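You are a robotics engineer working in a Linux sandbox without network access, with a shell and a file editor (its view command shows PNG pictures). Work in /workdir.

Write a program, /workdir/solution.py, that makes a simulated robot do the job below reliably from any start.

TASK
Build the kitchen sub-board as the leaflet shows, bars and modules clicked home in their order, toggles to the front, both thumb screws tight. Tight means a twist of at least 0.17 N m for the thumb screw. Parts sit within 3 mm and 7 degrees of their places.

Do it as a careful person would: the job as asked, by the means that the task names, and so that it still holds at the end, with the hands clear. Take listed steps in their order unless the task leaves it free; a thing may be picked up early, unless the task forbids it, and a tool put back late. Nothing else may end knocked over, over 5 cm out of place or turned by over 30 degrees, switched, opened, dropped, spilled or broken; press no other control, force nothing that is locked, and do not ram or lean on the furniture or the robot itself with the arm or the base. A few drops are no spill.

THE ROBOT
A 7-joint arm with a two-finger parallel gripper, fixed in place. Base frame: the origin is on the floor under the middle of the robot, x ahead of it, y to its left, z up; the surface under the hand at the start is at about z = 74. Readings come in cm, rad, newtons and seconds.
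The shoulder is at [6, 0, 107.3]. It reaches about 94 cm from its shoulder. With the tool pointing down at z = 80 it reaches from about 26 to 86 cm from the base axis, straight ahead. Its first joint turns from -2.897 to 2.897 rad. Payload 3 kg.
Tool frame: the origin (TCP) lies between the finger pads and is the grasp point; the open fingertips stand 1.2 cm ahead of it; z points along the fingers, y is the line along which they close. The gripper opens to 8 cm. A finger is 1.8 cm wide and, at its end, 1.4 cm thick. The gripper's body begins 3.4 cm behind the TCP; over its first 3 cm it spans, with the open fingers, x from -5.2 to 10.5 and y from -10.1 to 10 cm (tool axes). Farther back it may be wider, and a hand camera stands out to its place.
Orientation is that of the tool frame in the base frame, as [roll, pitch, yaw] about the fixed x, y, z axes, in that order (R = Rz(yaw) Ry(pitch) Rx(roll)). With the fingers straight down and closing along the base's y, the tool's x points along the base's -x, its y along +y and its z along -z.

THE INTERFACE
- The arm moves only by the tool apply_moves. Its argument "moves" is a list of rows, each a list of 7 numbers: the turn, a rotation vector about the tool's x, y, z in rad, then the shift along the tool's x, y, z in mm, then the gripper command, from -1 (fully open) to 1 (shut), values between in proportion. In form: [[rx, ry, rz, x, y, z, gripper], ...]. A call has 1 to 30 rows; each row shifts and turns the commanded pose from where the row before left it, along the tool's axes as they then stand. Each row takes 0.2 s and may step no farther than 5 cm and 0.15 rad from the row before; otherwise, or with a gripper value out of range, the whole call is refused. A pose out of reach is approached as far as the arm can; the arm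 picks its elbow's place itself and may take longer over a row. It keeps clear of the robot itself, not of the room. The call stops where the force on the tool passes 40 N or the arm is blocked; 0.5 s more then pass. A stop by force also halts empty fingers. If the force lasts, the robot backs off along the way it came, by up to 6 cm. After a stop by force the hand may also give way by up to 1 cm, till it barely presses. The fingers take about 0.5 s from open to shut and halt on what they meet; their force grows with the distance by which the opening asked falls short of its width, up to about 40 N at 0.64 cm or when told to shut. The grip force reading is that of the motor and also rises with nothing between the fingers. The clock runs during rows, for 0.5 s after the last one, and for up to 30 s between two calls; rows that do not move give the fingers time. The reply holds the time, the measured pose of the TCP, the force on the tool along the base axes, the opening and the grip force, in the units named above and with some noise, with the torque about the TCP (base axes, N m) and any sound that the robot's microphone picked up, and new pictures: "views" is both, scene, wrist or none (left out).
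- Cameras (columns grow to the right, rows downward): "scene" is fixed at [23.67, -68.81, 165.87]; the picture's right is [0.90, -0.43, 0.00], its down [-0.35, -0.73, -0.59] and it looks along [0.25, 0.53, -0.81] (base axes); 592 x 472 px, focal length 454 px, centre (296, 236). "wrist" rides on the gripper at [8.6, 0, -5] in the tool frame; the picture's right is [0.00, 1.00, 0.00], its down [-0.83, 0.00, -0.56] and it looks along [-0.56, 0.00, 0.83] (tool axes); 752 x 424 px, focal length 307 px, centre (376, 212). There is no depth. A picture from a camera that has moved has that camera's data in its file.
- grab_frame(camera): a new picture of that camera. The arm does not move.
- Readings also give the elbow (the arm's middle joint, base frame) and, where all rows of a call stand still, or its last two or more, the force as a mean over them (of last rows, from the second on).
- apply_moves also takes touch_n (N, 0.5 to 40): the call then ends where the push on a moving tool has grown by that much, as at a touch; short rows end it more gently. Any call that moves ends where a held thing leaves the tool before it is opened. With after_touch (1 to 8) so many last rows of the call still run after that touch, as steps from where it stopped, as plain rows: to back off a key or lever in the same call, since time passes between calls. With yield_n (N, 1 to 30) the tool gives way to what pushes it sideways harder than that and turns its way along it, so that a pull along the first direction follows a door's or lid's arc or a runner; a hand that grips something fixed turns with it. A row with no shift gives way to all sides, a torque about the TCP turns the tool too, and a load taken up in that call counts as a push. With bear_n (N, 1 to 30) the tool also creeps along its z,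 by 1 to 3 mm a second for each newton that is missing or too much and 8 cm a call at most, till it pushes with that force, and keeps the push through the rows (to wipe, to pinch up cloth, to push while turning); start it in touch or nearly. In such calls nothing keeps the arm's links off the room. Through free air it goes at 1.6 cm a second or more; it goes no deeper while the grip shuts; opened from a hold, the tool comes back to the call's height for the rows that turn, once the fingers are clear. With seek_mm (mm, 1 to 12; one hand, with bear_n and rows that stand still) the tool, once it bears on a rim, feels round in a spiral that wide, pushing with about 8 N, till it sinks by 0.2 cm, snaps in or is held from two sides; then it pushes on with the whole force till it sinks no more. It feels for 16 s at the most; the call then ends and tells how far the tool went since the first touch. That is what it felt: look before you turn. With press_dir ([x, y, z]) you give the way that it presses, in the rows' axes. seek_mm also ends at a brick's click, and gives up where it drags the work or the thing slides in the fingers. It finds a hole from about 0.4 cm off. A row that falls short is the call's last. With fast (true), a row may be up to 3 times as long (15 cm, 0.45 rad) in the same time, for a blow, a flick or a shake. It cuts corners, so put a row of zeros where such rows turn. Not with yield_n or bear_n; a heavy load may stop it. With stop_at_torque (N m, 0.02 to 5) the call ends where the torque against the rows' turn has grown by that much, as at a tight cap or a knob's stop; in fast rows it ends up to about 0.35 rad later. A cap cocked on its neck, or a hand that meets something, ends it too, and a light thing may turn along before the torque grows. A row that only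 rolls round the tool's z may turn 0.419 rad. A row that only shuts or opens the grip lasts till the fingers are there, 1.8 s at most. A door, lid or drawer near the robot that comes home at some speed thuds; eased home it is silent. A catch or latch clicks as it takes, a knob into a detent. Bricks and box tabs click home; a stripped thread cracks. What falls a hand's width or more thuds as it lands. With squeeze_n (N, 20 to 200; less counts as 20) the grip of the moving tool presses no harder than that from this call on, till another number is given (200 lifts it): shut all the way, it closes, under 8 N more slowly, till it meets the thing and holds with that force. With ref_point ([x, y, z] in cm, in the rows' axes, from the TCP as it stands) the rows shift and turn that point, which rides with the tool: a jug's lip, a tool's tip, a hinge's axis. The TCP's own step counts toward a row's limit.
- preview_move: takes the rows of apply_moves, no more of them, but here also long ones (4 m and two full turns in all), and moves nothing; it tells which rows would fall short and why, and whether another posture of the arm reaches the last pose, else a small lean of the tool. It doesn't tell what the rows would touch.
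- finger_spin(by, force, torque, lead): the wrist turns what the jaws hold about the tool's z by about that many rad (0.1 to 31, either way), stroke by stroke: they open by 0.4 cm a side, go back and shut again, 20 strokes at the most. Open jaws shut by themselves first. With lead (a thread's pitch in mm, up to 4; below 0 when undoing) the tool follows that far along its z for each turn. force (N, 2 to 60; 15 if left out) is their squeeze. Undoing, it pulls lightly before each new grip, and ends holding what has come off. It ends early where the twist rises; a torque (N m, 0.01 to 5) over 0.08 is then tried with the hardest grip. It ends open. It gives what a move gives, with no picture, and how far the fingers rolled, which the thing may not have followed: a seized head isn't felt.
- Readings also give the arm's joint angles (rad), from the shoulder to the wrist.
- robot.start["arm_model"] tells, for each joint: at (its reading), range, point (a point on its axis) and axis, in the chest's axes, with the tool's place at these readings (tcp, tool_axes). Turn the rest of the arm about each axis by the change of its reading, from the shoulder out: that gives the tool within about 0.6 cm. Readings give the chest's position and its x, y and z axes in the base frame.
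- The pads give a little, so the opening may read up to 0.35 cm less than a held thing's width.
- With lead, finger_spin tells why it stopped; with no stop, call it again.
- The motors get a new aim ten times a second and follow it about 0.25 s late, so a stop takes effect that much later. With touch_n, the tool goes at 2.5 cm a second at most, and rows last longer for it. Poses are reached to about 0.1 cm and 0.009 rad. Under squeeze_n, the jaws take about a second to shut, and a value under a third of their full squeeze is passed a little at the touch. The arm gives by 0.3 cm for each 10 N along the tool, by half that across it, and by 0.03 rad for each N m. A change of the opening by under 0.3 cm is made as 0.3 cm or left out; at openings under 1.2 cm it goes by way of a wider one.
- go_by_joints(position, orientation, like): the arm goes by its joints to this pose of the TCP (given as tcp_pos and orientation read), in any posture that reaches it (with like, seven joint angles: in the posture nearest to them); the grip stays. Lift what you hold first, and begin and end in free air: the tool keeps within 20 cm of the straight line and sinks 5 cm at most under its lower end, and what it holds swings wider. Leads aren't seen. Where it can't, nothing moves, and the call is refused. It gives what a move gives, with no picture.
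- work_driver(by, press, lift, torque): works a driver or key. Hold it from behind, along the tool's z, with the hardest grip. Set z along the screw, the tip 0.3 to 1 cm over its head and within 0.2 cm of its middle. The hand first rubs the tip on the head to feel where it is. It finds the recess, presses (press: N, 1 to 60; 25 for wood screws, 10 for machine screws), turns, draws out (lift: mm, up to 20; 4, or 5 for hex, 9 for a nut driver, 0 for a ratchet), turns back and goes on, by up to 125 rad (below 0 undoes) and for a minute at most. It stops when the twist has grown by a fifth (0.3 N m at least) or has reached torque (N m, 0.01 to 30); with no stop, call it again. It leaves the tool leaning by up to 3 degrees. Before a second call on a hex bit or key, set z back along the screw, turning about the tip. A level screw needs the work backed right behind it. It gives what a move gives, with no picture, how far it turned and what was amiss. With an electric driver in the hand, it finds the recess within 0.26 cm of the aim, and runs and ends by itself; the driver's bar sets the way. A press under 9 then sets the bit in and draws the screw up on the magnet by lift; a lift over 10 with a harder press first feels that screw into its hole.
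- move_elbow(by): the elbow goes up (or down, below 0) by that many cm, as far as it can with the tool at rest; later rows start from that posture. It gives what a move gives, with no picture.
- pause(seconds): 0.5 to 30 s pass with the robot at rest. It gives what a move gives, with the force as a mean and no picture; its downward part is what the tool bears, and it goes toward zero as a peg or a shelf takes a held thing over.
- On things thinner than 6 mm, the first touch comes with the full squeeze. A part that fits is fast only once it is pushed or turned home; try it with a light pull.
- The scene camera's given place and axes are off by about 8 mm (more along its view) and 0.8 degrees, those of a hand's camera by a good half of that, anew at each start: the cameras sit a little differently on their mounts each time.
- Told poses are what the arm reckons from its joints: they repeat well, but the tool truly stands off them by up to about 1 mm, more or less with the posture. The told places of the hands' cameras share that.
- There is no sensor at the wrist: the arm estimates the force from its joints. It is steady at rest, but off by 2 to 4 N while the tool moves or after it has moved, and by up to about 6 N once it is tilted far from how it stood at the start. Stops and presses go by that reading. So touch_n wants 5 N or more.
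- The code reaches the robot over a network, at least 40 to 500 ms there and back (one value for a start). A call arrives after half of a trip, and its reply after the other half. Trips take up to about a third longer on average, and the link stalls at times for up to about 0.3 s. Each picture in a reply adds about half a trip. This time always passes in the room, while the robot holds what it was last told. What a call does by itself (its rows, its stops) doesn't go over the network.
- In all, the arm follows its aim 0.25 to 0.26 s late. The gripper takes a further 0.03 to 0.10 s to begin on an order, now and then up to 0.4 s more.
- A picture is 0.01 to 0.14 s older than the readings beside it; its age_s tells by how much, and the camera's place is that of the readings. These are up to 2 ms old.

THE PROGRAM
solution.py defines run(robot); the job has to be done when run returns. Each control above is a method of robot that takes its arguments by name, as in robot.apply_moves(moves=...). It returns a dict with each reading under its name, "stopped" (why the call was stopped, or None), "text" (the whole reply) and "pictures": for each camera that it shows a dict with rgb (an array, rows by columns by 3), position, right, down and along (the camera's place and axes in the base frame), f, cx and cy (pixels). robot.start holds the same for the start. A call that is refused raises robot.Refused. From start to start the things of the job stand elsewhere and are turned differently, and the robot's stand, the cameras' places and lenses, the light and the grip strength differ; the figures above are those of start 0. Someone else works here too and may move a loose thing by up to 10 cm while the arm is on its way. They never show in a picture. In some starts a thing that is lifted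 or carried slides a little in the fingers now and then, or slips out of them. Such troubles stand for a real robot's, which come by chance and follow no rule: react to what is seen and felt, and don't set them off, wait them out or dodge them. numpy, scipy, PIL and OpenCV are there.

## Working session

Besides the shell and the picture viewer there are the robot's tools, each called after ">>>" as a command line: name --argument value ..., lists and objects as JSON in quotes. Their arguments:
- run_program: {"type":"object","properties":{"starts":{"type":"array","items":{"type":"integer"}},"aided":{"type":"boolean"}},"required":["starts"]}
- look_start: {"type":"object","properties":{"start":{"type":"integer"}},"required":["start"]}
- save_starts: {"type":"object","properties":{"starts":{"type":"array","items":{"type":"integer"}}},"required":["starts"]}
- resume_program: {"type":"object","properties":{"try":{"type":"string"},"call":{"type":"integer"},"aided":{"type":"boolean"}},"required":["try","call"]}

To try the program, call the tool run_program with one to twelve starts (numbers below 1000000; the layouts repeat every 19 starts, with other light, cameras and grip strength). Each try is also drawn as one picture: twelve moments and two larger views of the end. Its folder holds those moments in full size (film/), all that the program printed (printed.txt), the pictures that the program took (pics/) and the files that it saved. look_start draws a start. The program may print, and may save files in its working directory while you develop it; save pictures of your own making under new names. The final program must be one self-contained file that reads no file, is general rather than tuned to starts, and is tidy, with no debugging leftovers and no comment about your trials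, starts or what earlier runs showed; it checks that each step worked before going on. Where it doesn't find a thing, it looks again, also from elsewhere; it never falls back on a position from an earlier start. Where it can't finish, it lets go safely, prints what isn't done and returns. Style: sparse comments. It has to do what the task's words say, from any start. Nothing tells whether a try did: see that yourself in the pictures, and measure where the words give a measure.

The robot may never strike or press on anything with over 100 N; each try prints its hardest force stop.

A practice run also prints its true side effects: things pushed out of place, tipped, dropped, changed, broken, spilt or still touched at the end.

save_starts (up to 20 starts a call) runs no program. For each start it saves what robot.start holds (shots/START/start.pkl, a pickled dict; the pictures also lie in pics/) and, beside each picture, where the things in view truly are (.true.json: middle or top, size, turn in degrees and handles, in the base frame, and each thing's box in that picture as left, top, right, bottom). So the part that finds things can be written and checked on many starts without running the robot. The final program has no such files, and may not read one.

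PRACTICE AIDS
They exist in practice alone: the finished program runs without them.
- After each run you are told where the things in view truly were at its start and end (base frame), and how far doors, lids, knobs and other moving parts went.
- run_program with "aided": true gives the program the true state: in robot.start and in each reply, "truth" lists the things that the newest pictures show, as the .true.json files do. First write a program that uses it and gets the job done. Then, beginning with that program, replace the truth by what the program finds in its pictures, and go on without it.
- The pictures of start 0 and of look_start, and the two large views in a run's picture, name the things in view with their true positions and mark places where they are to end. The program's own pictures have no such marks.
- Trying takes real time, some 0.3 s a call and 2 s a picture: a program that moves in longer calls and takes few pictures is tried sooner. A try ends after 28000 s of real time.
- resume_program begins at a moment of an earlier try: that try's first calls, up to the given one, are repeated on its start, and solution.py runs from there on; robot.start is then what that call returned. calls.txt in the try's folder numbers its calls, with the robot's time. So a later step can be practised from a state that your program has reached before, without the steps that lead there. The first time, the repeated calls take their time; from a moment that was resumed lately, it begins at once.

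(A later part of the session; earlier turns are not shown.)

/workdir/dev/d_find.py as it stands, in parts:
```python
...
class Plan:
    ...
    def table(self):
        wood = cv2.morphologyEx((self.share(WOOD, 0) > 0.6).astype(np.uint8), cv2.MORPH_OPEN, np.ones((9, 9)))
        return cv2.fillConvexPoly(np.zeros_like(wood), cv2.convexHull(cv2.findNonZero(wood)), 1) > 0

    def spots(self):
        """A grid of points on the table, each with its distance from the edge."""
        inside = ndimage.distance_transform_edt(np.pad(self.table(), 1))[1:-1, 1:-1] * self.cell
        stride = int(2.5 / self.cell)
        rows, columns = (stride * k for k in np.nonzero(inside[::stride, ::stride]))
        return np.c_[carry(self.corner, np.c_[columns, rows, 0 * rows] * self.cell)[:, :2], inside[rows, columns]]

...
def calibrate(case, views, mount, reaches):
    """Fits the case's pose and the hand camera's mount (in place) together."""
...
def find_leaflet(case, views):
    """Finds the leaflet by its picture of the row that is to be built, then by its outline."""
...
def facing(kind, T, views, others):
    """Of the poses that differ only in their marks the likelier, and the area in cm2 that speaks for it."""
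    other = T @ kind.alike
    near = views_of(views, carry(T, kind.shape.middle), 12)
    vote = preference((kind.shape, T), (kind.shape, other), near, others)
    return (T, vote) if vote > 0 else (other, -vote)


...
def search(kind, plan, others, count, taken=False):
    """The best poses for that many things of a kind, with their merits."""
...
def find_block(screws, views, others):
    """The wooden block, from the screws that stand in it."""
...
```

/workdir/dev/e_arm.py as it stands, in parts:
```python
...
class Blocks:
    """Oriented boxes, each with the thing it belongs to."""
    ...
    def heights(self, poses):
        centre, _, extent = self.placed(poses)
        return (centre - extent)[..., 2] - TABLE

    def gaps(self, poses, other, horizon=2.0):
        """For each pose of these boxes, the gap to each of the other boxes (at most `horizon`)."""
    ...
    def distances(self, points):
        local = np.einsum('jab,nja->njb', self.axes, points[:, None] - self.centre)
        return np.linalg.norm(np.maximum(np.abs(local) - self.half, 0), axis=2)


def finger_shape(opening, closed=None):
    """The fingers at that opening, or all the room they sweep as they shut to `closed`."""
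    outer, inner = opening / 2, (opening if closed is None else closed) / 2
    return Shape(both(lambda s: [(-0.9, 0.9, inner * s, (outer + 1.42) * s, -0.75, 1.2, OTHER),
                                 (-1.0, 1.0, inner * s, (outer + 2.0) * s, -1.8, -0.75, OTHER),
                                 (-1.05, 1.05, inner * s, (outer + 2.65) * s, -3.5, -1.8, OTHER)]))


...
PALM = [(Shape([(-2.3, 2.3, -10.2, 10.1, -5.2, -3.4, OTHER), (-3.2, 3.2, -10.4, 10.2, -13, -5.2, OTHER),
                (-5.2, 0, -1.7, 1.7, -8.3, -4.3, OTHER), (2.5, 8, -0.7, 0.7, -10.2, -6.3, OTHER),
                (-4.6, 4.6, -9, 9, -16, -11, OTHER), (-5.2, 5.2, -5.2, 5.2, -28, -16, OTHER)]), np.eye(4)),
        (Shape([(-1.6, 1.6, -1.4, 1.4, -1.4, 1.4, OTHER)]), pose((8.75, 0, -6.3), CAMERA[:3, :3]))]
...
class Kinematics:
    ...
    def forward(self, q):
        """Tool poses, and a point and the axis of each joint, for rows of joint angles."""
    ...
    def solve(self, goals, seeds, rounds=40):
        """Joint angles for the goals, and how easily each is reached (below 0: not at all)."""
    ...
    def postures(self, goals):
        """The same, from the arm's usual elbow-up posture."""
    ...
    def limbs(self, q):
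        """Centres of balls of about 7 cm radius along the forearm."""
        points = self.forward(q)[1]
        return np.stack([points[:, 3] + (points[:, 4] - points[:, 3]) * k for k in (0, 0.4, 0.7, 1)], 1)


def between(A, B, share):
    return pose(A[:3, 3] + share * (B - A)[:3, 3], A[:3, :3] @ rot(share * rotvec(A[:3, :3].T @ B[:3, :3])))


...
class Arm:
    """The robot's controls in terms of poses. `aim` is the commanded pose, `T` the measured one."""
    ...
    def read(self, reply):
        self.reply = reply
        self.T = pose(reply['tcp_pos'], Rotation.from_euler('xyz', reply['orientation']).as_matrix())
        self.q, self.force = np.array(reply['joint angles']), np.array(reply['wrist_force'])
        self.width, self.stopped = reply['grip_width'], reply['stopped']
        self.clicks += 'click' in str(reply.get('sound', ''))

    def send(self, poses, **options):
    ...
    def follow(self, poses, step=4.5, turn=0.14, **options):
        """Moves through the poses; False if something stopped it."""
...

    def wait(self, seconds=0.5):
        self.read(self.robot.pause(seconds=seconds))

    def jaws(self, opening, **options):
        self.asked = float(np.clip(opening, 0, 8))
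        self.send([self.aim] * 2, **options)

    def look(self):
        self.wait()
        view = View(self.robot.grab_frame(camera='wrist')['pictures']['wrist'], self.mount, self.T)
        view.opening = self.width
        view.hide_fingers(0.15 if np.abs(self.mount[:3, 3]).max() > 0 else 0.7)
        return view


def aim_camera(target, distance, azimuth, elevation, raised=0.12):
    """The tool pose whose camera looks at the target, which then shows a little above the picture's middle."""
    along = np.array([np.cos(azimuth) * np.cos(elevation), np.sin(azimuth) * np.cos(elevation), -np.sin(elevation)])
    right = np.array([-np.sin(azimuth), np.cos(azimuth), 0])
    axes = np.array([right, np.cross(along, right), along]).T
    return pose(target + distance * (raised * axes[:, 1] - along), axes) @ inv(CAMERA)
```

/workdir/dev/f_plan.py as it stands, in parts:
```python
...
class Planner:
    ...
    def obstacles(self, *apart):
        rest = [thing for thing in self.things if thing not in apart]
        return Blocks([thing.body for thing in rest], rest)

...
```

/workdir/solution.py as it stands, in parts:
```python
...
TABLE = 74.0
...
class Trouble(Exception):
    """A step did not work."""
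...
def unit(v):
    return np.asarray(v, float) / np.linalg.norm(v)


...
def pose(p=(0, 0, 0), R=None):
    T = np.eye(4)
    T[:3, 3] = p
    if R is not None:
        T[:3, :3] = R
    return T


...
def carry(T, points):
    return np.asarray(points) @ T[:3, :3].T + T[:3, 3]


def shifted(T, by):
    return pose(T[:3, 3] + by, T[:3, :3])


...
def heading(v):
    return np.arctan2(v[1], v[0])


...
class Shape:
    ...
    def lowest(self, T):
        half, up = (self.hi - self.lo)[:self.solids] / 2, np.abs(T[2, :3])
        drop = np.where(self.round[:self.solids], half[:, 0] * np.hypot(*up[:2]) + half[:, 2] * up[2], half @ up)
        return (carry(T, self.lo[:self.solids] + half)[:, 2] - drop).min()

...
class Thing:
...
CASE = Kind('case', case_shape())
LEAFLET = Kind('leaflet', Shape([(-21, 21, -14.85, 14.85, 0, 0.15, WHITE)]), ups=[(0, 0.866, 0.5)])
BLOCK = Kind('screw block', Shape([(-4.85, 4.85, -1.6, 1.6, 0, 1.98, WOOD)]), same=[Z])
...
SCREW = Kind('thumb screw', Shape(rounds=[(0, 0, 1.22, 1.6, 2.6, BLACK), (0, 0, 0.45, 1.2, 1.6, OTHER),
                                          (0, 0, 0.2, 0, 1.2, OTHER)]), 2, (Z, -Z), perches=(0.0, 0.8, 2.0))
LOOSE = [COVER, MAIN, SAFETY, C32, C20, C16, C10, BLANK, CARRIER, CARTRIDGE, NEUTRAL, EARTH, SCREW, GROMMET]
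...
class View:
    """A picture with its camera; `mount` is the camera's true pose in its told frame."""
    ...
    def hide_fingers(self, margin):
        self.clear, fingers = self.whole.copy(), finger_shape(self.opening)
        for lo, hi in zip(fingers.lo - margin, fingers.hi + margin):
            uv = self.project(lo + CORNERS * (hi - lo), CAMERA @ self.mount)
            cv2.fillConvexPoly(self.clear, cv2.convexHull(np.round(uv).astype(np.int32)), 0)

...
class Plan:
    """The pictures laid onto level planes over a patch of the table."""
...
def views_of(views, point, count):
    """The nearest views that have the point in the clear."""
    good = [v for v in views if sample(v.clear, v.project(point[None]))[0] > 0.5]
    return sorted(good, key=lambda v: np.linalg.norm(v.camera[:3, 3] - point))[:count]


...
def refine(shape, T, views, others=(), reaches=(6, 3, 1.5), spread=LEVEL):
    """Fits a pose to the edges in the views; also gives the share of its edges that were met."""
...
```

```bash
cd /workdir; cat dev/d_find.py; cat dev/t6.py dev/t2.py dev/t5.py
```

```text
# ---------------------------------------------------------------- finding things

class Plan:
    """The pictures laid onto level planes over a patch of the table."""

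    def __init__(self, views, frame, half, cell):
        self.views, self.cell = views, cell
        self.corner = frame @ pose((-half[0], -half[1], 0))
        self.size = int(2 * half[0] / cell), int(2 * half[1] / cell)
        self.maps = {}

    def lay(self, view, image, height):
        plane = inv(view.camera) @ shifted(self.corner, Z * height)
        lens = np.array([[view.f, 0, view.centre[0]], [0, view.f, view.centre[1]], [0, 0, 1]])
        H = lens @ np.c_[plane[:3, :2] * self.cell, plane[:3, 3]]
        laid = cv2.warpPerspective(image, H, self.size, flags=cv2.WARP_INVERSE_MAP | cv2.INTER_LINEAR)
        ahead = H[2, 0] * np.arange(self.size[0]) + H[2, 1] * np.arange(self.size[1])[:, None] + H[2, 2]
        return laid * np.where(ahead > 2, (30 / np.maximum(ahead, 15)) ** 2, 0).astype(np.float32)

    def share(self, colour, height):
        """How much the views show that colour at each spot, and under None how well they see the spot."""
        key = colour, round(height / self.cell)
        if key not in self.maps:
            total = sum(self.lay(v, v.clear if colour is None else v.clear * v.odds[colour], key[1] * self.cell)
                        for v in self.views)
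            self.maps[key] = total if colour is None else total / (self.share(None, height) + 0.005)
        return self.maps[key]

    def cells(self, points):
        return carry(inv(self.corner), points)[..., :2] / self.cell

    def footprint(self, shape, T):
        mask = np.zeros(self.size[::-1], np.uint8)
        cv2.fillConvexPoly(mask, cv2.convexHull(np.round(self.cells(carry(T, shape.corners))).astype(np.int32)), 1)
        return mask > 0

    def table(self):
        wood = cv2.morphologyEx((self.share(WOOD, 0) > 0.6).astype(np.uint8), cv2.MORPH_OPEN, np.ones((9, 9)))
        return cv2.fillConvexPoly(np.zeros_like(wood), cv2.convexHull(cv2.findNonZero(wood)), 1) > 0

    def spots(self):
        """A grid of points on the table, each with its distance from the edge."""
        inside = ndimage.distance_transform_edt(np.pad(self.table(), 1))[1:-1, 1:-1] * self.cell
        stride = int(2.5 / self.cell)
        rows, columns = (stride * k for k in np.nonzero(inside[::stride, ::stride]))
        return np.c_[carry(self.corner, np.c_[columns, rows, 0 * rows] * self.cell)[:, :2], inside[rows, columns]]

    def guesses(self, kind, rest, count, taken=False, swing=np.pi):
        """The likeliest poses of a kind that rests so, with scores up to 1."""
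        groups, anchor = stencil(kind.shape, rest)
        found = self.share(groups[0][0], anchor[2])
        stride = 2 if kind.shape.radius > 3 else 1
        rows, columns = (stride * k for k in np.nonzero(((found > 0.3) & np.logical_not(taken))[::stride, ::stride]))
        if not len(rows):
            return []
        turns = np.arange(-swing, swing, np.clip(0.5 / kind.shape.radius, 0.07, 0.17))
        scores = np.ones((len(turns), len(rows)), np.float32)
        pad = int(2 * kind.shape.radius / self.cell) + 8
        width = self.size[0] + 2 * pad
        index = (rows + pad) * width + columns + pad
        padded = {}
        for colour, weight, points in groups:
            total = np.zeros_like(scores)
            for x, y, z in points - (anchor[0], anchor[1], 0):
                key = colour, round(z / self.cell)
                if key not in padded:
                    seen = self.share(None, z) > 0.005
                    value = self.share(colour, z) if colour >= 0 else 1 - self.share(-colour, z)
                    padded[key] = np.pad(np.where(seen, value, 0.4), pad, constant_values=0.4).ravel()
                spot = (x + 1j * y) * np.exp(1j * turns) / self.cell
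                step = (np.round(spot.imag) * width + np.round(spot.real)).astype(int)
                total += padded[key][index + step[:, None]]
            scores *= (total / len(points) + 0.02) ** weight
        best, turn = scores.max(0), turns[scores.argmax(0)]
        out = []
        while len(out) < count and best.max() > 0.3:
            k = best.argmax()
            T = self.corner @ flat(columns[k] * self.cell, rows[k] * self.cell, 0, turn[k]) \
                @ pose((-anchor[0], -anchor[1], 0)) @ rest
            out.append((float(best[k]), T))
            best[np.hypot(rows - rows[k], columns - columns[k]) * self.cell < 0.45 * kind.shape.radius + 0.5] = 0
        return out


def stencil(shape, rest):
    """Spots on a shape's top by colour, rarest first, and spots around it (under minus its main colour)."""
    step = np.clip(shape.radius / 20, 0.12, 0.25) if shape.radius < 20 else 1.2
    line = np.arange(-shape.radius - 2, shape.radius + 2, step)
    spots = np.stack(np.meshgrid(line, line), 2)
    eye = np.array([0, 0, 3000.0])
    rays = np.c_[spots.reshape(-1, 2) / eye[2], -np.ones(len(line) ** 2)]
    depth, colour = shape.cast(carry(inv(rest), eye), rays @ rest[:3, :3])
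    height, colour = (eye[2] - depth).reshape(len(line), -1), colour.reshape(len(line), -1)
    gap, nearest = ndimage.distance_transform_edt(colour < 0, return_indices=True)
    points = np.dstack([spots, height[tuple(nearest)]])
    areas = sorted(((colour == c).sum(), c) for c in np.unique(colour) if 0 <= c < OTHER)
    areas = [(area, c) for area, c in areas if area > max(0.3 / step ** 2, 0.005 * areas[-1][0])]
    weights = np.array([area for area, _ in areas]) ** 0.25

    def some(mask):
        return points[mask][np.random.default_rng(0).permutation(mask.sum())[:40]]

    groups = [(c, 0.6 * w / weights.sum(), some(colour == c)) for (_, c), w in zip(areas, weights)]
    margin = 0.3 + 0.03 * shape.radius
    groups.append((-areas[-1][1], 0.4, some((gap * step > margin) & (gap * step < 2 * margin + step))))
    inner = ndimage.distance_transform_edt(colour == areas[0][1]) - 0.01 * np.linalg.norm(spots, axis=2)
    return groups, points[np.unravel_index(inner.argmax(), inner.shape)]


def views_of(views, point, count):
    """The nearest views that have the point in the clear."""
    good = [v for v in views if sample(v.clear, v.project(point[None]))[0] > 0.5]
    return sorted(good, key=lambda v: np.linalg.norm(v.camera[:3, 3] - point))[:count]


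LEVEL = (1, 1, 1e-5, 1e-6, 1e-6, 0.3)


def support_of(misses, weight):
    return float((np.minimum(weight / 0.25, 1) * np.exp(-(misses / 0.9) ** 2)).mean())


def refine(shape, T, views, others=(), reaches=(6, 3, 1.5), spread=LEVEL, frame=None):
    """Fits a pose to the edges in the views; also gives the share of its edges that were met.
    `spread` is how far it may shift and turn in `frame` (by default level, at its middle)."""
    frame, x = pose(carry(T, shape.middle)) if frame is None else frame, np.zeros(6)
    local = inv(frame) @ T

    def moved(step):
        return frame @ pose(step[:3], rot(step[3:])) @ local

    def misses(step):
        now = moved(step)
        return np.concatenate([m.misses(now) for m in matches])

    for reach in reaches:
        matches = [v.match(shape, moved(x), others, reach) for v in views]
        weight = np.concatenate([m.weight for m in matches] + [[]])
        if len(weight) < 12:
            return T, 0.0
        x = robust_fit(misses, weight, spread, reach / 2.5, x)
    return moved(x), support_of(misses(x), weight)


def pixels_of(view, bodies, most=2500):
    corners = np.vstack([view.project(carry(T, shape.corners)) for shape, T in bodies])
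    low = np.maximum(corners.min(0), 0).astype(int)
    high = np.minimum(corners.max(0) + 1, view.clear.shape[::-1]).astype(int)
    stride = max(1, int(np.sqrt(np.prod(np.maximum(high - low, 0)) / most)))
    rows, columns = (k.ravel() for k in np.mgrid[low[1]:max(high[1], low[1]):stride, low[0]:max(high[0], low[0]):stride])
    return np.c_[columns, rows][view.clear[rows, columns] > 0], stride


def agreement(shape, T, views, others=()):
    """How well the pixels that the shape should fill have its colours (0 to 1)."""
    hits, counts = np.zeros(OTHER + 1), np.zeros(OTHER + 1)
    for view in views:
        uv = pixels_of(view, [(shape, T)])[0]
        _, colour, owner = view.cast([(shape, T)] + list(others), uv)
        own = owner == 0
        hits += np.bincount(colour[own], view.odds[colour[own], uv[own, 1], uv[own, 0]], OTHER + 1)
        counts += np.bincount(colour[own], minlength=OTHER + 1)
    weights = counts[:OTHER] ** 0.4
    return float((weights * hits[:OTHER] / (counts[:OTHER] + 1e-6)).sum() / (weights.sum() + 1e-6))


def preference(first, second, views, others=(), most=12000):
    """Area in cm2 that speaks for the first body against the second where they would look different."""
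    total = 0.0
    for view in views:
        uv, stride = pixels_of(view, [first, second], most)
        (depth, a, _), (_, b, _) = (view.cast([body] + list(others), uv) for body in (first, second))
        differ = (a != b) & np.isfinite(depth)
        u, v = uv[differ].T
        total += ((view.odds[a[differ], v, u] - view.odds[b[differ], v, u]) * (depth[differ] * stride / view.f) ** 2).sum()
    return total


def calibrate(case, views, mount, reaches):
    """Fits the case's pose and the hand camera's mount (in place) together."""
    first, x = mount.copy(), np.zeros(12)

    def unpack(step):
        return shifted(turned(case, step[3:6], case[:3, 3]), step[:3]), pose(step[6:9], rot(step[9:])) @ first

    def misses(step):
        T, fix = unpack(step)
        return np.concatenate([m.misses(T, m.view.told @ fix) for m in matches])

    for reach in reaches:
        matches = [v.match(CASE.shape, unpack(x)[0], (), reach) for v in views]
        weight = np.concatenate([m.weight for m in matches])
        x = robust_fit(misses, weight, (1, 1, 0.1, 0.001, 0.001, 0.05) + (0.7,) * 3 + (0.02,) * 3, reach / 2.5, x)
        mount[:] = unpack(x)[1]
    return unpack(x)[0], support_of(misses(x), weight)


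def find_leaflet(case, views):
    """Finds the leaflet by its picture of the row that is to be built, then by its outline."""
    plan = Plan(views, case @ pose((0, 28, 0)), (55, 20), 0.15)
    best = None, 0.0
    for _, guess in plan.guesses(LEGEND, shifted(LEGEND.resting(LEGEND.ups[0]), 3.75 * Z), 3, swing=0.7):
        guess = refine(LEGEND.shape, guess, views, reaches=(3, 2))[0] @ pose((-15.11, 10.56, 0))
        found = refine(LEAFLET.shape, guess, views, (), (20, 14, 9, 5, 2.5), (1, 1, 0.1, 0.003, 0.003, 0.1))
        best = max(best, found, key=lambda fit: fit[1])
    return best


def appraise(kind, T, views, others):
    """Fits a guess; gives its merit (0 to 1) and pose."""
    near = views_of(views, carry(T, kind.shape.middle), 5)
    T, support = refine(kind.shape, T, near, others, (4 if kind.shape.radius < 8 else 8, 4, 2.5, 1.5))
    return (support * agreement(kind.shape, T, near, others) if support > 0.2 else 0.0), T


def polish(kind, fit, views, others):
    """Tries nearby poses, in case the fit has caught on the wrong edges."""
    for _ in range(3):
        merit, T = fit
        middle = carry(T, kind.shape.middle)
        level = [axis * (1, 1, 0) for axis in T[:3, :3].T if abs(axis[2]) < 0.75]
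        starts = [shifted(T, axis * by) for axis in level for by in (-1.2, -0.5, 0.5, 1.2)]
        if kind.shape.radius < 3:
            starts += [turned(T, Z * by, middle) for by in np.arange(1, 10) * np.pi / 5]
        fit = max([fit] + [appraise(kind, start, views, others) for start in starts], key=lambda f: f[0])
        if fit[0] < merit + 0.03:
            break
    return fit


def facing(kind, T, views, others):
    """Of the poses that differ only in their marks the likelier, and the area in cm2 that speaks for it."""
    other = T @ kind.alike
    near = views_of(views, carry(T, kind.shape.middle), 12)
    vote = preference((kind.shape, T), (kind.shape, other), near, others)
    return (T, vote) if vote > 0 else (other, -vote)


def overlaps(shape, T, others):
    inner = carry(T, shape.middle + 0.7 * ((shape.lo + shape.hi)[:shape.solids] / 2 - shape.middle))
    return any((np.abs(carry(inv(S), inner) - s.middle) < (s.high - s.low) / 2).all(1).any()
               for s, S in others if s is not BLOCK.shape)


def search(kind, plan, others, count, taken=False):
    """The best poses for that many things of a kind, with their merits."""
    for shape, T in others:
        if shape is not BLOCK.shape:
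            taken = taken | plan.footprint(shape, T)
    fits = [appraise(kind, T, plan.views, others) for k, rest in enumerate(kind.rests())
            for _, T in plan.guesses(kind, rest, count + (1 if k > 2 else 4 if kind.shape.radius > 2.5 else 8), taken)]
    found = []
    for fit in sorted(fits, key=lambda f: -f[0]):
        around = list(others) + [(kind.shape, T) for _, T in found]
        if len(found) < count and fit[0] > 0.08 and not overlaps(kind.shape, fit[1], around):
            fit = polish(kind, fit, plan.views, around) if fit[0] < 0.6 else fit
            if fit[0] > 0.28 and not overlaps(kind.shape, fit[1], around):
                found.append(fit)
    return found


def find_block(screws, views, others):
    """The wooden block, from the screws that stand in it."""
    best = None, 0.3
    for T in screws:
        for turn in np.arange(0, 2 * np.pi, 0.15):
            guess = flat(*T[:2, 3], TABLE, turn) @ pose((HOLES[0], 0, 0))
            near = views_of(views, guess[:3, 3], 5)
            best = max(best, refine(BLOCK.shape, guess, near, others, (3, 1.5)), key=lambda fit: fit[1])
    return best
from ds import *
import time
for s in map(int, sys.argv[1:]):
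    d = survey(s); vs = d['views']; T = d['case']; t = time.time()
    L = pickle.load(open('cal/L%d.pkl' % s, 'rb'))
    pl = Plan(vs, T @ pose((-5, 3, 0)), (70, 36), 0.2)
    scene = [(CASE.shape, T), (LEAFLET.shape, L)]
    off = ~ndimage.binary_dilation(pl.table(), iterations=8); out = []; res = []
    for kind in LOOSE:
        f = search(kind, pl, scene, kind.count, off); txt = []
        for k, (merit, P) in enumerate(f):
            m = carry(P, kind.shape.middle); up = P[2, :3]
            err = min([np.linalg.norm(m - t['centre']) for t in d['truth'] if NAMES.get(t['name']) is kind] + [99])
            if k < kind.count:
                P, vote = facing(kind, P, vs, scene) if kind.alike is not None else (P, 999); txt += ['v%.1f' % vote] if vote < 99 else []
                txt += ['Y%.0f' % np.degrees(wrap(heading(P[:, 0]) - np.radians(t['yaw']))) for t in d['truth'] if NAMES[t['name']] is kind and kind is BLANK and up[2] > 0.9][:1]
                scene.append((kind.shape, P)); res.append((kind.name, P))
                txt.append('%.2f' % merit + ('' if up[2] > 0.9 else ('-' if up.sum() < 0 else '') + 'xyz'[np.abs(up).argmax()]) + ('!%.1f' % err if 0.35 < err < 99 else '') + ('@%.1f' % (m[2] - 75.3) if kind is SCREW else ''))
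            else: txt.append('(%.2f)' % merit)
        if kind in (NEUTRAL, SCREW, GROMMET) or len(f) < kind.count or '!' in ''.join(txt): out.append(kind.name[:2] + kind.name[-2:] + ' ' + ' '.join(txt))
    B, sup = find_block([P for n, P in res if n == 'thumb screw' and P[2, 2] > 0.9 and P[2, 3] > 74.4], vs, scene); out.append('block %.2f' % sup); res += [('screw block', B)] if B is not None else []
    print(s, '; '.join(out), '%.0fs' % (time.time() - t))
    pickle.dump(res, open('cal/F%d.pkl' % s, 'wb'))
from ds import *
import time
def calibrate(T, views, mount, reaches, extra=False):
    first, x = mount.copy(), np.zeros(12)
    def unpack(step):
        return shifted(turned(T, step[3:6], T[:3, 3]), step[:3]), pose(step[6:9], rot(step[9:12])) @ first
    def misses(step):
        case, fix = unpack(step)
        return np.concatenate([m.misses(case, m.view.told @ fix) for m in matches])
    for reach in reaches:
        case, mount[:] = unpack(x)
        matches = [v.match(CASE.shape, case, (), reach) for v in views]
        w = np.concatenate([m.weight for m in matches])
        x = robust_fit(misses, w, (1, 1, 0.1, 0.002, 0.002, 0.05) + (0.7,) * 3 + (0.02,) * 3, reach / 2.5, x)
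    case, mount[:] = unpack(x)
    r = misses(x)
    return case, (np.minimum(w / 0.25, 1) * np.exp(-(r / 0.9) ** 2)).mean(), [round(float(np.median(np.abs(m.misses(case)[m.weight > 0.2]))), 2) for m in matches]
for s in map(int, sys.argv[1:]):
    if os.path.exists('cal/%d.pkl' % s): os.remove('cal/%d.pkl' % s)
    d = survey(s); vs = d['views']; t = time.time()
    far = views_of(vs[:-5], d['case'][:3, 3], 5)
    pl = Plan(far, d['case'], (22, 18), 0.3)
    sc, T = pl.guesses(CASE, np.eye(4), 1)[0]
    T, a, _ = calibrate(T, far, d['mount'], (10, 7, 4, 2))
    m1 = d['mount'].copy()
    T, b, med = calibrate(T, far + vs[-5:], d['mount'], (5, 3, 1.5, 1.5))
    print(s, '%.2f %.2f %.2f' % (sc, a, b), m1[:3, 3], d['mount'][:3, 3], 100 * rotvec(d['mount'][:3, :3]), 'z %.2f' % T[2, 3], 100 * T[:2, 2], 'yaw %.2f' % np.degrees(heading(T[:, 0])), med, vs[0].f, '%.1fs' % (time.time() - t))
    pickle.dump((d['mount'], T), open('cal/%d.pkl' % s, 'wb'))
from ds import *
import time
for s in map(int, sys.argv[1:]):
    d = survey(s); vs = d['views']; T = d['case']; t = time.time()
    L, sup = find_leaflet(T, vs[:-5])
    C = inv(T) @ L
    print(s, '%.2f' % sup, C[:3, 3], 'yaw %.1f lean %.1f' % (np.degrees(heading(C[:, 0])), np.degrees(np.arcsin(C[2, 2]))), '%.1fs' % (time.time() - t))
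    pickle.dump(L, open('cal/L%d.pkl' % s, 'wb'))
```

View /workdir/start0/pics/000_scene.png

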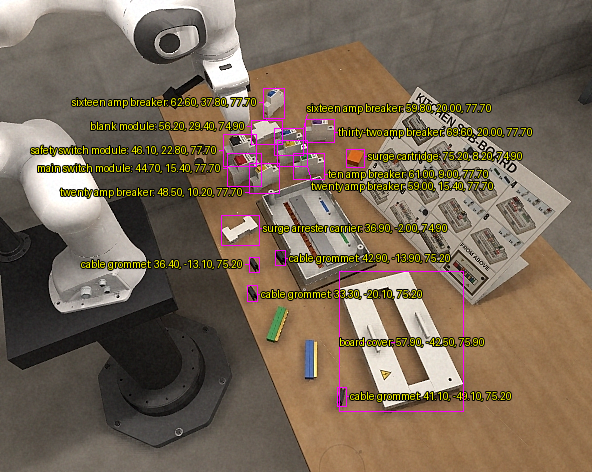

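```bash
cd /workdir/dev; export OMP_NUM_THREADS=1 OPENBLAS_NUM_THREADS=1; (python t9.py 1 2 3 4 5 6 7 8 9 > /tmp/a.txt 2>&1 &) ; python t9.py 10 11 12 13 14 15 16 17 18 > /tmp/b.txt 2>&1; sleep 8; cat /tmp/a.txt /tmp/b.txt
```

```text
1 safety sw: x>z w4.5 t30/60, z>F w4.5 t0/0 | surge car: x>z w1.8 t30/60, z>F w1.8 t0/0 | surge car: x>x w4.5 t0/0, x>x w4.5 t0/0, x>x w4.5 t0/0, x>x w4.5 t0/0, x>x w4.5 t0/0, x>x w4.5 t0/0 8s
2 neutral b: z>z w1.4 t0/0, z>z w1.4 t0/0, z>z w1.4 t0/0, z>z w1.4 t0/0, z>z w1.4 t0/0, z>z w1.4 t0/0 | surge car: x>x w1.8 t0/0, x>x w1.8 t0/0, x>x w1.8 t0/0, x>x w1.8 t0/0, x>x w1.8 t0/0, x>x w1.8 t0/0 | surge car: x>x w4.5 t0/0, -x>z w4.5 t30/60, z>F w4.5 t0/0 5s
3 earth bar: y>x w2.4 t30/60, -x>z w1.4 t60/30, z>F w0.8 t0/0 | safety sw: x>z w4.5 t30/60, z>F w4.5 t0/0 | surge car: x>x w1.8 t0/0, x>z w1.8 t30/60, z>F w1.8 t0/0 | surge car: x>x w4.5 t0/0, x>z w4.5 t30/60, z>F w4.5 t0/0 | blank mod: NONE 3s
4 neutral b: -y>x w2.4 t30/60, x>z w1.4 t60/30, z>F w0.8 t0/0 | surge car: x>x w1.8 t0/0, x>z w1.8 t30/60, z>F w1.8 t0/0 | surge car: NONE | blank mod: z>z w1.7 t15/15, z>F w4.5 t0/0 2s
5 earth bar: z>z w1.4 t15/15, z>z w1.4 t0/0, z>z w1.4 t0/0, z>z w1.4 t0/0, z>z w1.4 t0/0, z>z w1.4 t0/0 | surge car: x>z w1.8 t30/60, z>F w1.8 t0/0 | surge car: x>z w4.5 t45/45, z>F w4.5 t0/0 | 16 A brea: z>z w1.7 t15/15, z>F w4.5 t0/0 | blank mod: x>z w4.5 t45/45, z>F w4.5 t0/0 3s
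6 surge car: x>x w1.8 t0/0, x>x w1.8 t0/0, x>z w1.8 t30/60, z>F w1.8 t0/0 | surge car: -x>z w4.5 t30/60, z>F w4.5 t0/0 2s
7 neutral b: -y>x w2.4 t30/60, x>z w1.4 t60/30, z>F w0.8 t0/0 | earth bar: z>z w1.4 t0/0, z>z w1.4 t0/0, z>z w1.4 t0/0, z>z w1.4 t0/0, z>z w1.4 t0/0, z>z w1.4 t0/0 | surge car: x>z w1.8 t45/45, z>F w1.8 t0/0 | surge car: x>x w4.5 t15/15, x>z w4.5 t30/60, z>F w4.5 t0/0 | blank mod: x>z w4.5 t30/60, z>F w4.5 t0/0 4s
8 neutral b: -y>x w2.4 t30/60, -x>z w1.4 t60/30, z>z w1.4 t0/0, z>z w1.4 t0/0, z>z w1.4 t0/0, z>z w1.4 t0/0 | earth bar: z>z w1.4 t0/0, z>z w1.4 t0/0, z>z w1.4 t0/0, z>z w1.4 t0/0, z>z w1.4 t0/0, z>z w1.4 t0/0 | main swit: x>x w4.5 t15/15, x>x w4.5 t0/0, x>z w4.5 t45/45, z>F w4.5 t0/0 | surge car: x>z w1.8 t30/60, z>F w1.8 t0/0 | surge car: x>x w4.5 t15/15, x>x w4.5 t0/0, x>z w4.5 t30/60, z>F w4.5 t0/0 6s
9 grommet: z>z w2.9 t0/0, z>F w1.0 t0/0 | neutral b: z>z w1.4 t0/0, z>z w1.4 t0/0, z>z w1.4 t0/0, z>z w1.4 t0/0, z>z w1.4 t0/0, z>z w1.4 t0/0 | earth bar: -y>x w2.4 t30/60, -x>z w1.4 t60/30, z>z w1.4 t0/0, z>z w1.4 t0/0, z>z w1.4 t0/0, z>z w1.4 t0/0 | surge car: x>x w1.8 t0/0, x>z w1.8 t30/60, z>F w1.8 t0/0 | surge car: x>z w4.5 t30/60, z>F w4.5 t0/0 | 16 A brea: z>z w1.7 t30/30, z>F w4.5 t0/0 | blank mod: z>z w1.7 t15/15, z>F w4.5 t0/0 7s
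10 earth bar: z>z w1.4 t0/0, z>z w1.4 t0/0, z>z w1.4 t0/0, z>z w1.4 t0/0, z>z w1.4 t0/0, z>z w1.4 t0/0 | surge car: x>z w1.8 t30/60, z>F w1.8 t0/0 | surge car: x>x w4.5 t15/15, -x>z w4.5 t30/60, z>F w4.5 t0/0 | blank mod: x>x w4.5 t30/30, x>z w4.5 t30/60, z>F w4.5 t0/0 7s
11 surge car: x>z w1.8 t30/60, z>F w1.8 t0/0 | surge car: x>x w4.5 t0/0, x>x w4.5 t0/0, x>x w4.5 t0/0, x>x w4.5 t0/0, x>x w4.5 t0/0, x>x w4.5 t0/0 | 32 A brea: z>z w1.7 t15/15, z>F w4.5 t0/0 | 16 A brea: z>z w1.7 t15/15, z>F w4.5 t0/0 | blank mod: z>z w1.7 t15/15, z>F w4.5 t0/0 5s
12 neutral b: y>x w2.4 t30/60, -x>z w1.4 t60/30, z>F w0.8 t0/0 | surge car: x>x w1.8 t15/15, x>z w1.8 t30/60, z>F w1.8 t0/0 | surge car: x>x w4.5 t0/0, x>z w4.5 t30/60, z>F w4.5 t0/0 | 32 A brea: z>z w1.7 t30/30, z>F w4.5 t0/0 | 16 A brea: z>z w1.7 t15/15, z>F w4.5 t0/0 | 16 A brea: z>z w1.7 t30/30, z>F w4.5 t0/0 | blank mod: z>z w1.7 t15/15, z>F w4.5 t0/0 | thumb scr: NONE 4s
13 grommet: z>z w1.0 t15/15, z>F w1.0 t0/0 | neutral b: z>z w1.4 t0/0, z>z w1.4 t0/0, z>z w1.4 t0/0, z>z w1.4 t0/0, z>z w1.4 t0/0, z>z w1.4 t0/0 | earth bar: y>x w2.4 t30/60, -x>z w1.4 t60/30, z>z w1.4 t0/0, z>z w1.4 t0/0, z>z w1.4 t0/0, z>z w1.4 t0/0 | surge car: x>z w1.8 t30/60, z>F w1.8 t0/0 | surge car: x>x w4.5 t0/0, x>z w4.5 t30/60, z>F w4.5 t0/0 | blank mod: x>z w4.5 t45/45, z>F w4.5 t0/0 6s
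14 main swit: x>x w4.5 t0/0, x>x w4.5 t0/0, x>x w4.5 t0/0, x>x w4.5 t0/0, x>x w4.5 t0/0, x>x w4.5 t0/0 | surge car: x>z w1.8 t30/60, z>F w1.8 t0/0 | surge car: -x>z w4.5 t30/60, z>F w4.5 t0/0 | 16 A brea: z>z w1.7 t30/30, z>F w4.5 t0/0 | blank mod: x>z w4.5 t45/45, z>F w4.5 t0/0 3s
15 earth bar: z>z w1.4 t0/0, z>z w1.4 t0/0, z>z w1.4 t0/0, z>z w1.4 t0/0, z>z w1.4 t0/0, z>z w1.4 t0/0 | surge car: x>z w1.8 t30/60, z>F w1.8 t0/0 | surge car: x>x w4.5 t0/0, x>z w4.5 t30/60, z>F w4.5 t0/0 | blank mod: x>x w4.5 t0/0, x>x w4.5 t0/0, x>x w4.5 t0/0, x>x w4.5 t0/0, x>x w4.5 t0/0, x>x w4.5 t0/0 | thumb scr: NONE 5s
16 neutral b: z>z w1.4 t0/0, z>z w1.4 t0/0, z>z w1.4 t0/0, z>z w1.4 t0/0, z>z w1.4 t0/0, z>z w1.4 t0/0 | earth bar: -y>x w2.4 t30/60, x>z w1.4 t60/30, z>F w0.8 t0/0 | safety sw: x>z w4.5 t30/60, z>F w4.5 t0/0 | surge car: [10 A]z>z w1.7 t0/0, x>x w1.8 t0/0, x>z w1.8 t30/60, z>F w1.8 t0/0 | surge car: x>x w4.5 t0/0, -x>z w4.5 t30/60, z>F w4.5 t0/0 | 32 A brea: z>z w1.7 t15/15, z>F w4.5 t0/0 5s
17 neutral b: y>y w2.4 t0/0, y>x w2.4 t30/60, -x>z w1.4 t60/30, z>F w0.8 t0/0 | earth bar: z>z w1.4 t0/0, z>z w1.4 t0/0, z>z w1.4 t0/0, z>z w1.4 t0/0, z>z w1.4 t0/0, z>z w1.4 t0/0 | surge car: x>z w1.8 t30/60, z>F w1.8 t0/0 | surge car: x>x w4.5 t0/0, x>x w4.5 t0/0, x>x w4.5 t0/0, x>x w4.5 t0/0, x>x w4.5 t0/0, x>x w4.5 t0/0 5s
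18 neutral b: z>z w1.4 t0/0, z>z w1.4 t0/0, z>z w1.4 t0/0, z>z w1.4 t0/0, z>z w1.4 t0/0, z>z w1.4 t0/0 | earth bar: z>z w1.4 t0/0, z>z w1.4 t0/0, z>z w1.4 t0/0, z>z w1.4 t0/0, z>z w1.4 t0/0, z>z w1.4 t0/0 | surge car: x>x w1.8 t30/30, x>x w1.8 t0/0, x>z w1.8 t30/60, z>F w1.8 t0/0 | surge car: x>z w4.5 t45/45, z>F w4.5 t0/0 | blank mod: x>x w4.5 t15/15, x>z w4.5 t30/60, z>F w4.5 t0/0 | thumb scr: NONE 5s
```

```bash
cd /workdir/dev; python - <<'E'
import re
s=open('e_arm.py').read()
a=s.index("    def wait(self, seconds=0.5):"); b=s.index("def aim_camera")
s=s[:a]+'''    def jaws(self, opening, **options):
        self.asked = float(np.clip(opening, 0, 8))
        self.send([self.aim] * 2, **options)

    def look(self):
        self.send([self.aim] * 2, views='wrist')
        view = View(self.reply['pictures']['wrist'], self.mount, self.T)
        view.opening = self.width
        view.hide_fingers(0.15 if self.mount[:3, 3].any() else 0.7)
        return view


'''+s[b:]
open('e_arm.py','w').write(s)
E
cat > g_job.py <<'E'


# ---------------------------------------------------------------- the job

# Where the camera looks in the case's frame (x, y), from which side and how steeply (degrees).
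HIGH_VIEWS = [(0, 3, 90, 75), (20, 0, 90, 75), (38, 0, 90, 75), (27, 0, 160, 60), (0, 5, 160, 55), (-24, 5, 160, 55),
              (-44, 5, 160, 62), (-42, 2, 90, 75), (-22, 2, 90, 75), (-38, 5, 30, 80), (-24, 5, 20, 58),
              (0, 5, 20, 55), (27, 0, 20, 62), (-26, -5, -70, 65)]
CLOSE_VIEWS = [(0, -1, 90, 60, 22), (-3, -3, 170, 55, 24), (0, -3, 90, 85, 26), (3, -3, 10, 55, 24), (0, -2, 90, 42, 30)]
CRUISE = 10.8


class Job:
    def __init__(self, robot):
        self.arm = Arm(robot)
        self.things = []
        self.planner = Planner(self.arm.model, self.things)
        self.case = self.held = self.hold = None

    def scene(self, *apart):
        return [thing.body for thing in self.things if thing not in apart]

    # ------------------------------------------------------------ getting about

    def load(self):
        """The hand and what it holds."""
        bodies = [(finger_shape(max(self.arm.width, self.arm.asked)), np.eye(4))] + PALM
        return Blocks(bodies + ([(self.held.shape, self.hold)] if self.held else []))

    def raised(self, T, height=CRUISE):
        return shifted(T, Z * max(0.0, height - self.load().heights(T).min()))

    def route(self, stops, height):
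        """Poses that lead by the joints from over here to over the last stop; None if one is out of reach."""
        model = self.arm.model
        here, stops = self.raised(self.arm.aim, height), [self.raised(T, height) for T in stops]
        q, ease = model.postures(stops)
        if ease.min() < 0.03:
            return None
        q = np.vstack([model.solve([here], [self.arm.q])[0], q])
        q = np.vstack([np.linspace(a, b, int(np.abs(b - a).max() / 0.08) + 2)[1:] for a, b in zip(q, q[1:])])
        path = [here] + [self.raised(T, height) for T in model.forward(q)[0][:-1]] + stops[-1:]
        blocks = self.planner.obstacles(self.held)
        tall = Blocks([thing.body for thing in self.things if thing.kind in (LEAFLET, CASE)])
        clear = self.load().gaps(path[1:-1] or path, blocks, 2).min() > 1.2
        return path if clear and tall.distances(model.limbs(q).reshape(-1, 3)).min() > 8 else None

    def travel(self, goal):
        """Goes up, across and down to a pose."""
        arm = self.arm
        middle = between(arm.aim, goal, 0.5)
        inward = unit((arm.model.shoulder - middle[:3, 3]) * (1, 1, 0))
        for height, via in itertools.product((CRUISE, 14, 18, 23, 29), (0, 8, 16)):
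            path = self.route([shifted(middle, via * inward)] * (via > 0) + [goal], height)
            if path:
                break
        else:
            raise Trouble('no free way')
        for leg in (path[:1], path[1:], [goal]):
            if any(np.abs(T - arm.aim).max() > 0.01 for T in leg) and not arm.follow(leg):
                raise Trouble('stopped on the way: %s' % arm.stopped)

    # ------------------------------------------------------------ looking round

    def within_reach(self, T):
        for _ in range(12):
            if self.arm.model.postures(T)[1][0] > 0.12:
                return T
            outward = (T[:3, 3] - self.arm.model.shoulder) * (1, 1, 0)
            T = shifted(T, unit(outward) * (2 if np.linalg.norm(outward) < 50 else -2))
        return None

    def high_view(self, point, azimuth, elevation):
        T = aim_camera(point, 38 / np.sin(elevation), azimuth, elevation)
        T = self.within_reach(shifted(T, Z * max(0, TABLE + 31.5 - T[2, 3])))
        if T is None:
            return []
        self.travel(T)
        return [self.arm.look()]

    def find_case(self):
        arm = self.arm
        view = View(arm.reply['pictures']['scene'], np.eye(4))
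        guesses = Plan([view], pose((35, 10, TABLE)), (70, 85), 0.4).guesses(CASE, np.eye(4), 1)
        if not guesses:
            raise Trouble('the case is not in sight')
        self.case = Thing(CASE, refine(CASE.shape, guesses[0][1], [view], reaches=(5, 3, 2))[0])
        self.case.fitted = True
        self.things.append(self.case)

    def survey(self):
        arm = self.arm
        self.find_case()
        case = self.case
        arm.follow([self.raised(arm.aim, 32)])
        high = []
        for x, y, side, steep in HIGH_VIEWS:
            high += self.high_view(carry(case.T, (x, y, 0)), heading(case.T[:, 0]) + np.radians(side), np.radians(steep))
        far = views_of(high, case.T[:3, 3], 5)
        guesses = Plan(far, case.T, (22, 18), 0.3).guesses(CASE, np.eye(4), 1)
        case.T = calibrate(guesses[0][1] if guesses else case.T, far, arm.mount, (10, 7, 4, 2))[0]
        leaflet, support = find_leaflet(case.T, high)
        if support < 0.4:
            raise Trouble('the leaflet is not in sight')
        self.things.append(Thing(LEAFLET, leaflet))
        close = []
        for x, y, side, steep, distance in CLOSE_VIEWS:
            self.travel(aim_camera(carry(case.T, (x, y, 2)), distance, heading(case.T[:, 0]) + np.radians(side), np.radians(steep)))
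            close.append(arm.look())
        case.T, support = calibrate(case.T, far + close, arm.mount, (5, 3, 1.5, 1.5))
        note('case', support, case.T[:3, 3], arm.mount[:3, 3])  # dev
        if support < 0.45:
            raise Trouble('the case could not be measured')
        for view in high + close:
            view.hide_fingers(0.15)
        plan = Plan(high + close, case.T @ pose((-5, 3, 0)), (70, 36), 0.2)
        self.planner.spots = plan.spots()
        off = ~ndimage.binary_dilation(plan.table(), iterations=8)
        for kind in LOOSE:
            for _, T in search(kind, plan, self.scene(), kind.count, off):
                if kind.alike is not None:
                    T = facing(kind, T, plan.views, self.scene())[0]
                self.things.append(Thing(kind, T))
        perched = [t.T for t in self.things if t.kind is SCREW and t.shape.lowest(t.T) > TABLE + 0.4]
        block = find_block(perched, plan.views, self.scene())[0]
        if block is not None:
            self.things.append(Thing(BLOCK, block))
        note('found', len(self.things))  # dev
E
cat > harness.py <<'E'


import pickle, time, glob, os, sys, traceback
np.set_printoptions(precision=2, suppress=True, linewidth=200)
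KINDS = {k.name: k for k in LOOSE + [BLOCK, CASE, LEAFLET]}
class Counter:
    def __init__(self, robot): self._r, self.n, self.start, self.Refused, self.truth = robot, 0, robot.start, robot.Refused, []
    def __getattr__(self, name):
        f = getattr(self._r, name)
        def call(**k):
            r = f(**k); self.n += 1
            if r.get('truth'): self.truth = r['truth']
            return r
        return call
ROBOT = None
def note(*a):
    print('%d' % ROBOT.n, *[('%.2f' % x if isinstance(x, (float, np.floating)) else x) for x in a], flush=True)
class Pk(pickle.Pickler):
    def persistent_id(self, o):
        if isinstance(o, Kind): return ('k', o.name)
        if isinstance(o, Shape):
            for k in KINDS.values():
                if k.shape is o: return ('s', k.name)
        if isinstance(o, Counter): return ('r', 0)
        if isinstance(o, type) and o.__name__ in ('Job', 'Arm', 'Thing', 'Planner', 'Kinematics', 'Move', 'View'): return ('c', o.__name__)
class Un(pickle.Unpickler):
    def persistent_load(self, p):
        return KINDS[p[1]] if p[0] == 'k' else KINDS[p[1]].shape if p[0] == 's' else ROBOT if p[0] == 'r' else globals()[p[1]]
def checkpoint(job, name=''):
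    reply, job.arm.reply = job.arm.reply, None
    Pk(open('ck%d.pkl' % ROBOT.n, 'wb')).dump((ROBOT.n, job)); job.arm.reply = reply
    open('checkpoints.txt', 'a').write('%d %s\n' % (ROBOT.n, name))
def restore(run, n):
    n, job = Un(open(glob.glob('/workdir/runs/%s*/ck%d.pkl' % (run, n))[0], 'rb')).load()
    ROBOT.n = n; job.arm.reply = ROBOT.start
    return job
def keep(name, view, items):
    pickle.dump(dict(rgb=view.rgb, tool=view.tool, mount=view.mount, opening=view.opening, f=view.f,
                     items=[([k.name for k in KINDS.values() if k.shape is s][0], T) for s, T in items]), open('v%04d_%s.pkl' % (ROBOT.n, name), 'wb'))
def run(robot):
    global ROBOT
    ROBOT = Counter(robot); t = time.time()
    try: main(ROBOT)
    except Exception: traceback.print_exc(file=sys.stdout)
    note('real %.0fs' % (time.time() - t))
E
cat > mk.sh <<'E'
#!/bin/bash
cd /workdir/dev; cat [a-z]_*.py harness.py $1 > ../solution.py; python -m py_compile ../solution.py
E
chmod +x mk.sh
cat > x1.py <<'E'
def main(robot):
    job = Job(robot); job.survey(); checkpoint(job)
    print(job.arm.reply['text']); print({k: v for k, v in job.arm.reply.items() if k not in ('text', 'pictures', 'truth')})
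E
./mk.sh x1.py
```

```text
(no output)
```

>>> run_program --starts '[1]'

```text
start 1: the program ran to its end; ended at 93 s after 41 calls; force stops 0; side effects: none; picture: runs/009_start1/film.png
truly, at the start (base frame, cm): cable grommet middle [34.0, 24.4, 75.2], turned -37.0 degrees; cable grommet middle [47.7, 6.6, 75.2], turned 110.0 degrees; cable grommet middle [29.5, 27.2, 75.2], turned -1.0 degrees; cable grommet middle [61.0, -0.3, 75.2], turned -163.0 degrees; board cover middle [76.4, 17.0, 75.9], turned 50.0 degrees; ten amp breaker middle [38.0, 63.7, 77.7], turned -76.0 degrees; twenty amp breaker middle [26.3, 62.3, 77.7], turned -53.0 degrees; sixteen amp breaker middle [35.0, 68.9, 77.7], turned -52.0 degrees; thirty-two amp breaker middle [28.6, 75.9, 77.7], turned -64.0 degrees; blank module middle [18.1, 75.7, 77.3], turned -68.0 degrees; sixteen amp breaker middle [12.3, 80.0, 77.7], turned -37.0 degrees; twenty amp breaker middle [17.2, 47.0, 77.7], turned -40.0 degrees; main switch module middle [16.9, 54.1, 77.7], turned -44.0 degrees; safety switch module middle [13.8, 61.7, 75.8], turned -41.0 degrees; surge arrester carrier middle [-3.4, 64.3, 74.9], turned 124.0 degrees; surge cartridge middle [27.8, 34.3, 74.9], turned 45.0 degrees
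truly, at the end (base frame, cm): cable grommet middle [34.0, 24.4, 75.2], turned -37.0 degrees; cable grommet middle [47.7, 6.6, 75.2], turned 110.0 degrees; cable grommet middle [29.5, 27.2, 75.2], turned -1.0 degrees; cable grommet middle [61.0, -0.3, 75.2], turned -163.0 degrees; board cover middle [76.4, 17.0, 75.9], turned 50.0 degrees; ten amp breaker middle [38.0, 63.7, 77.7], turned -76.0 degrees; twenty amp breaker middle [26.3, 62.3, 77.7], turned -53.0 degrees; sixteen amp breaker middle [35.0, 68.9, 77.7], turned -52.0 degrees; thirty-two amp breaker middle [28.6, 75.9, 77.7], turned -64.0 degrees; blank module middle [18.1, 75.7, 77.3], turned -68.0 degrees; sixteen amp breaker middle [12.3, 80.0, 77.7], turned -37.0 degrees; twenty amp breaker middle [17.2, 47.0, 77.7], turned -40.0 degrees; main switch module middle [16.9, 54.1, 77.7], turned -44.0 degrees; safety switch module middle [13.8, 61.7, 75.8], turned -41.0 degrees; surge arrester carrier middle [-3.4, 64.3, 74.9], turned 124.0 degrees; surge cartridge middle [27.8, 34.3, 74.9], turned 45.0 degrees
41 case 0.82 [41.39 41.38 74.07] [-0.36 -0.03 -0.2 ]
41 found 23
time_s: 92.7
tcp_pos: [32.72, 32.69, 96.08]
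orientation: [3.14, 0.241, -2.358]
wrist_force: [0.8, -0.7, 0.7]
mean force: [0.74, -0.73, 0.62]
moment: [0.0, 0.09, 0.02]
grip_width: 7.99
finger_force: 0.1
joint angles: [1.499, -0.344, -0.684, 2.758, -0.515, 0.461, 0.476]
elbow: [10.88, -4.98, 139.21]
joints allow a turn about the tool's z of: [2.443, -4.538]
chest position: [0.0, -0.0, 107.3]
chest axes: [[1.0, 0.0, 0.0], [0.0, 1.0, 0.0], [0.0, 0.0, 1.0]]
{'stopped': None, 'time_s': 92.7, 'tcp_pos': [32.72, 32.69, 96.08], 'orientation': [3.14, 0.241, -2.358], 'wrist_force': [0.8, -0.7, 0.7], 'mean force': [0.74, -0.73, 0.62], 'moment': [0.0, 0.09, 0.02], 'grip_width': 7.99, 'finger_force': 0.1, 'joint angles': [1.499, -0.344, -0.684, 2.758, -0.515, 0.461, 0.476], 'elbow': [10.88, -4.98, 139.21], "joints allow a turn about the tool's z of": [2.443, -4.538], 'chest position': [0.0, -0.0, 107.3], 'chest axes': [[1.0, 0.0, 0.0], [0.0, 1.0, 0.0], [0.0, 0.0, 1.0]]}
41 real 65s
```

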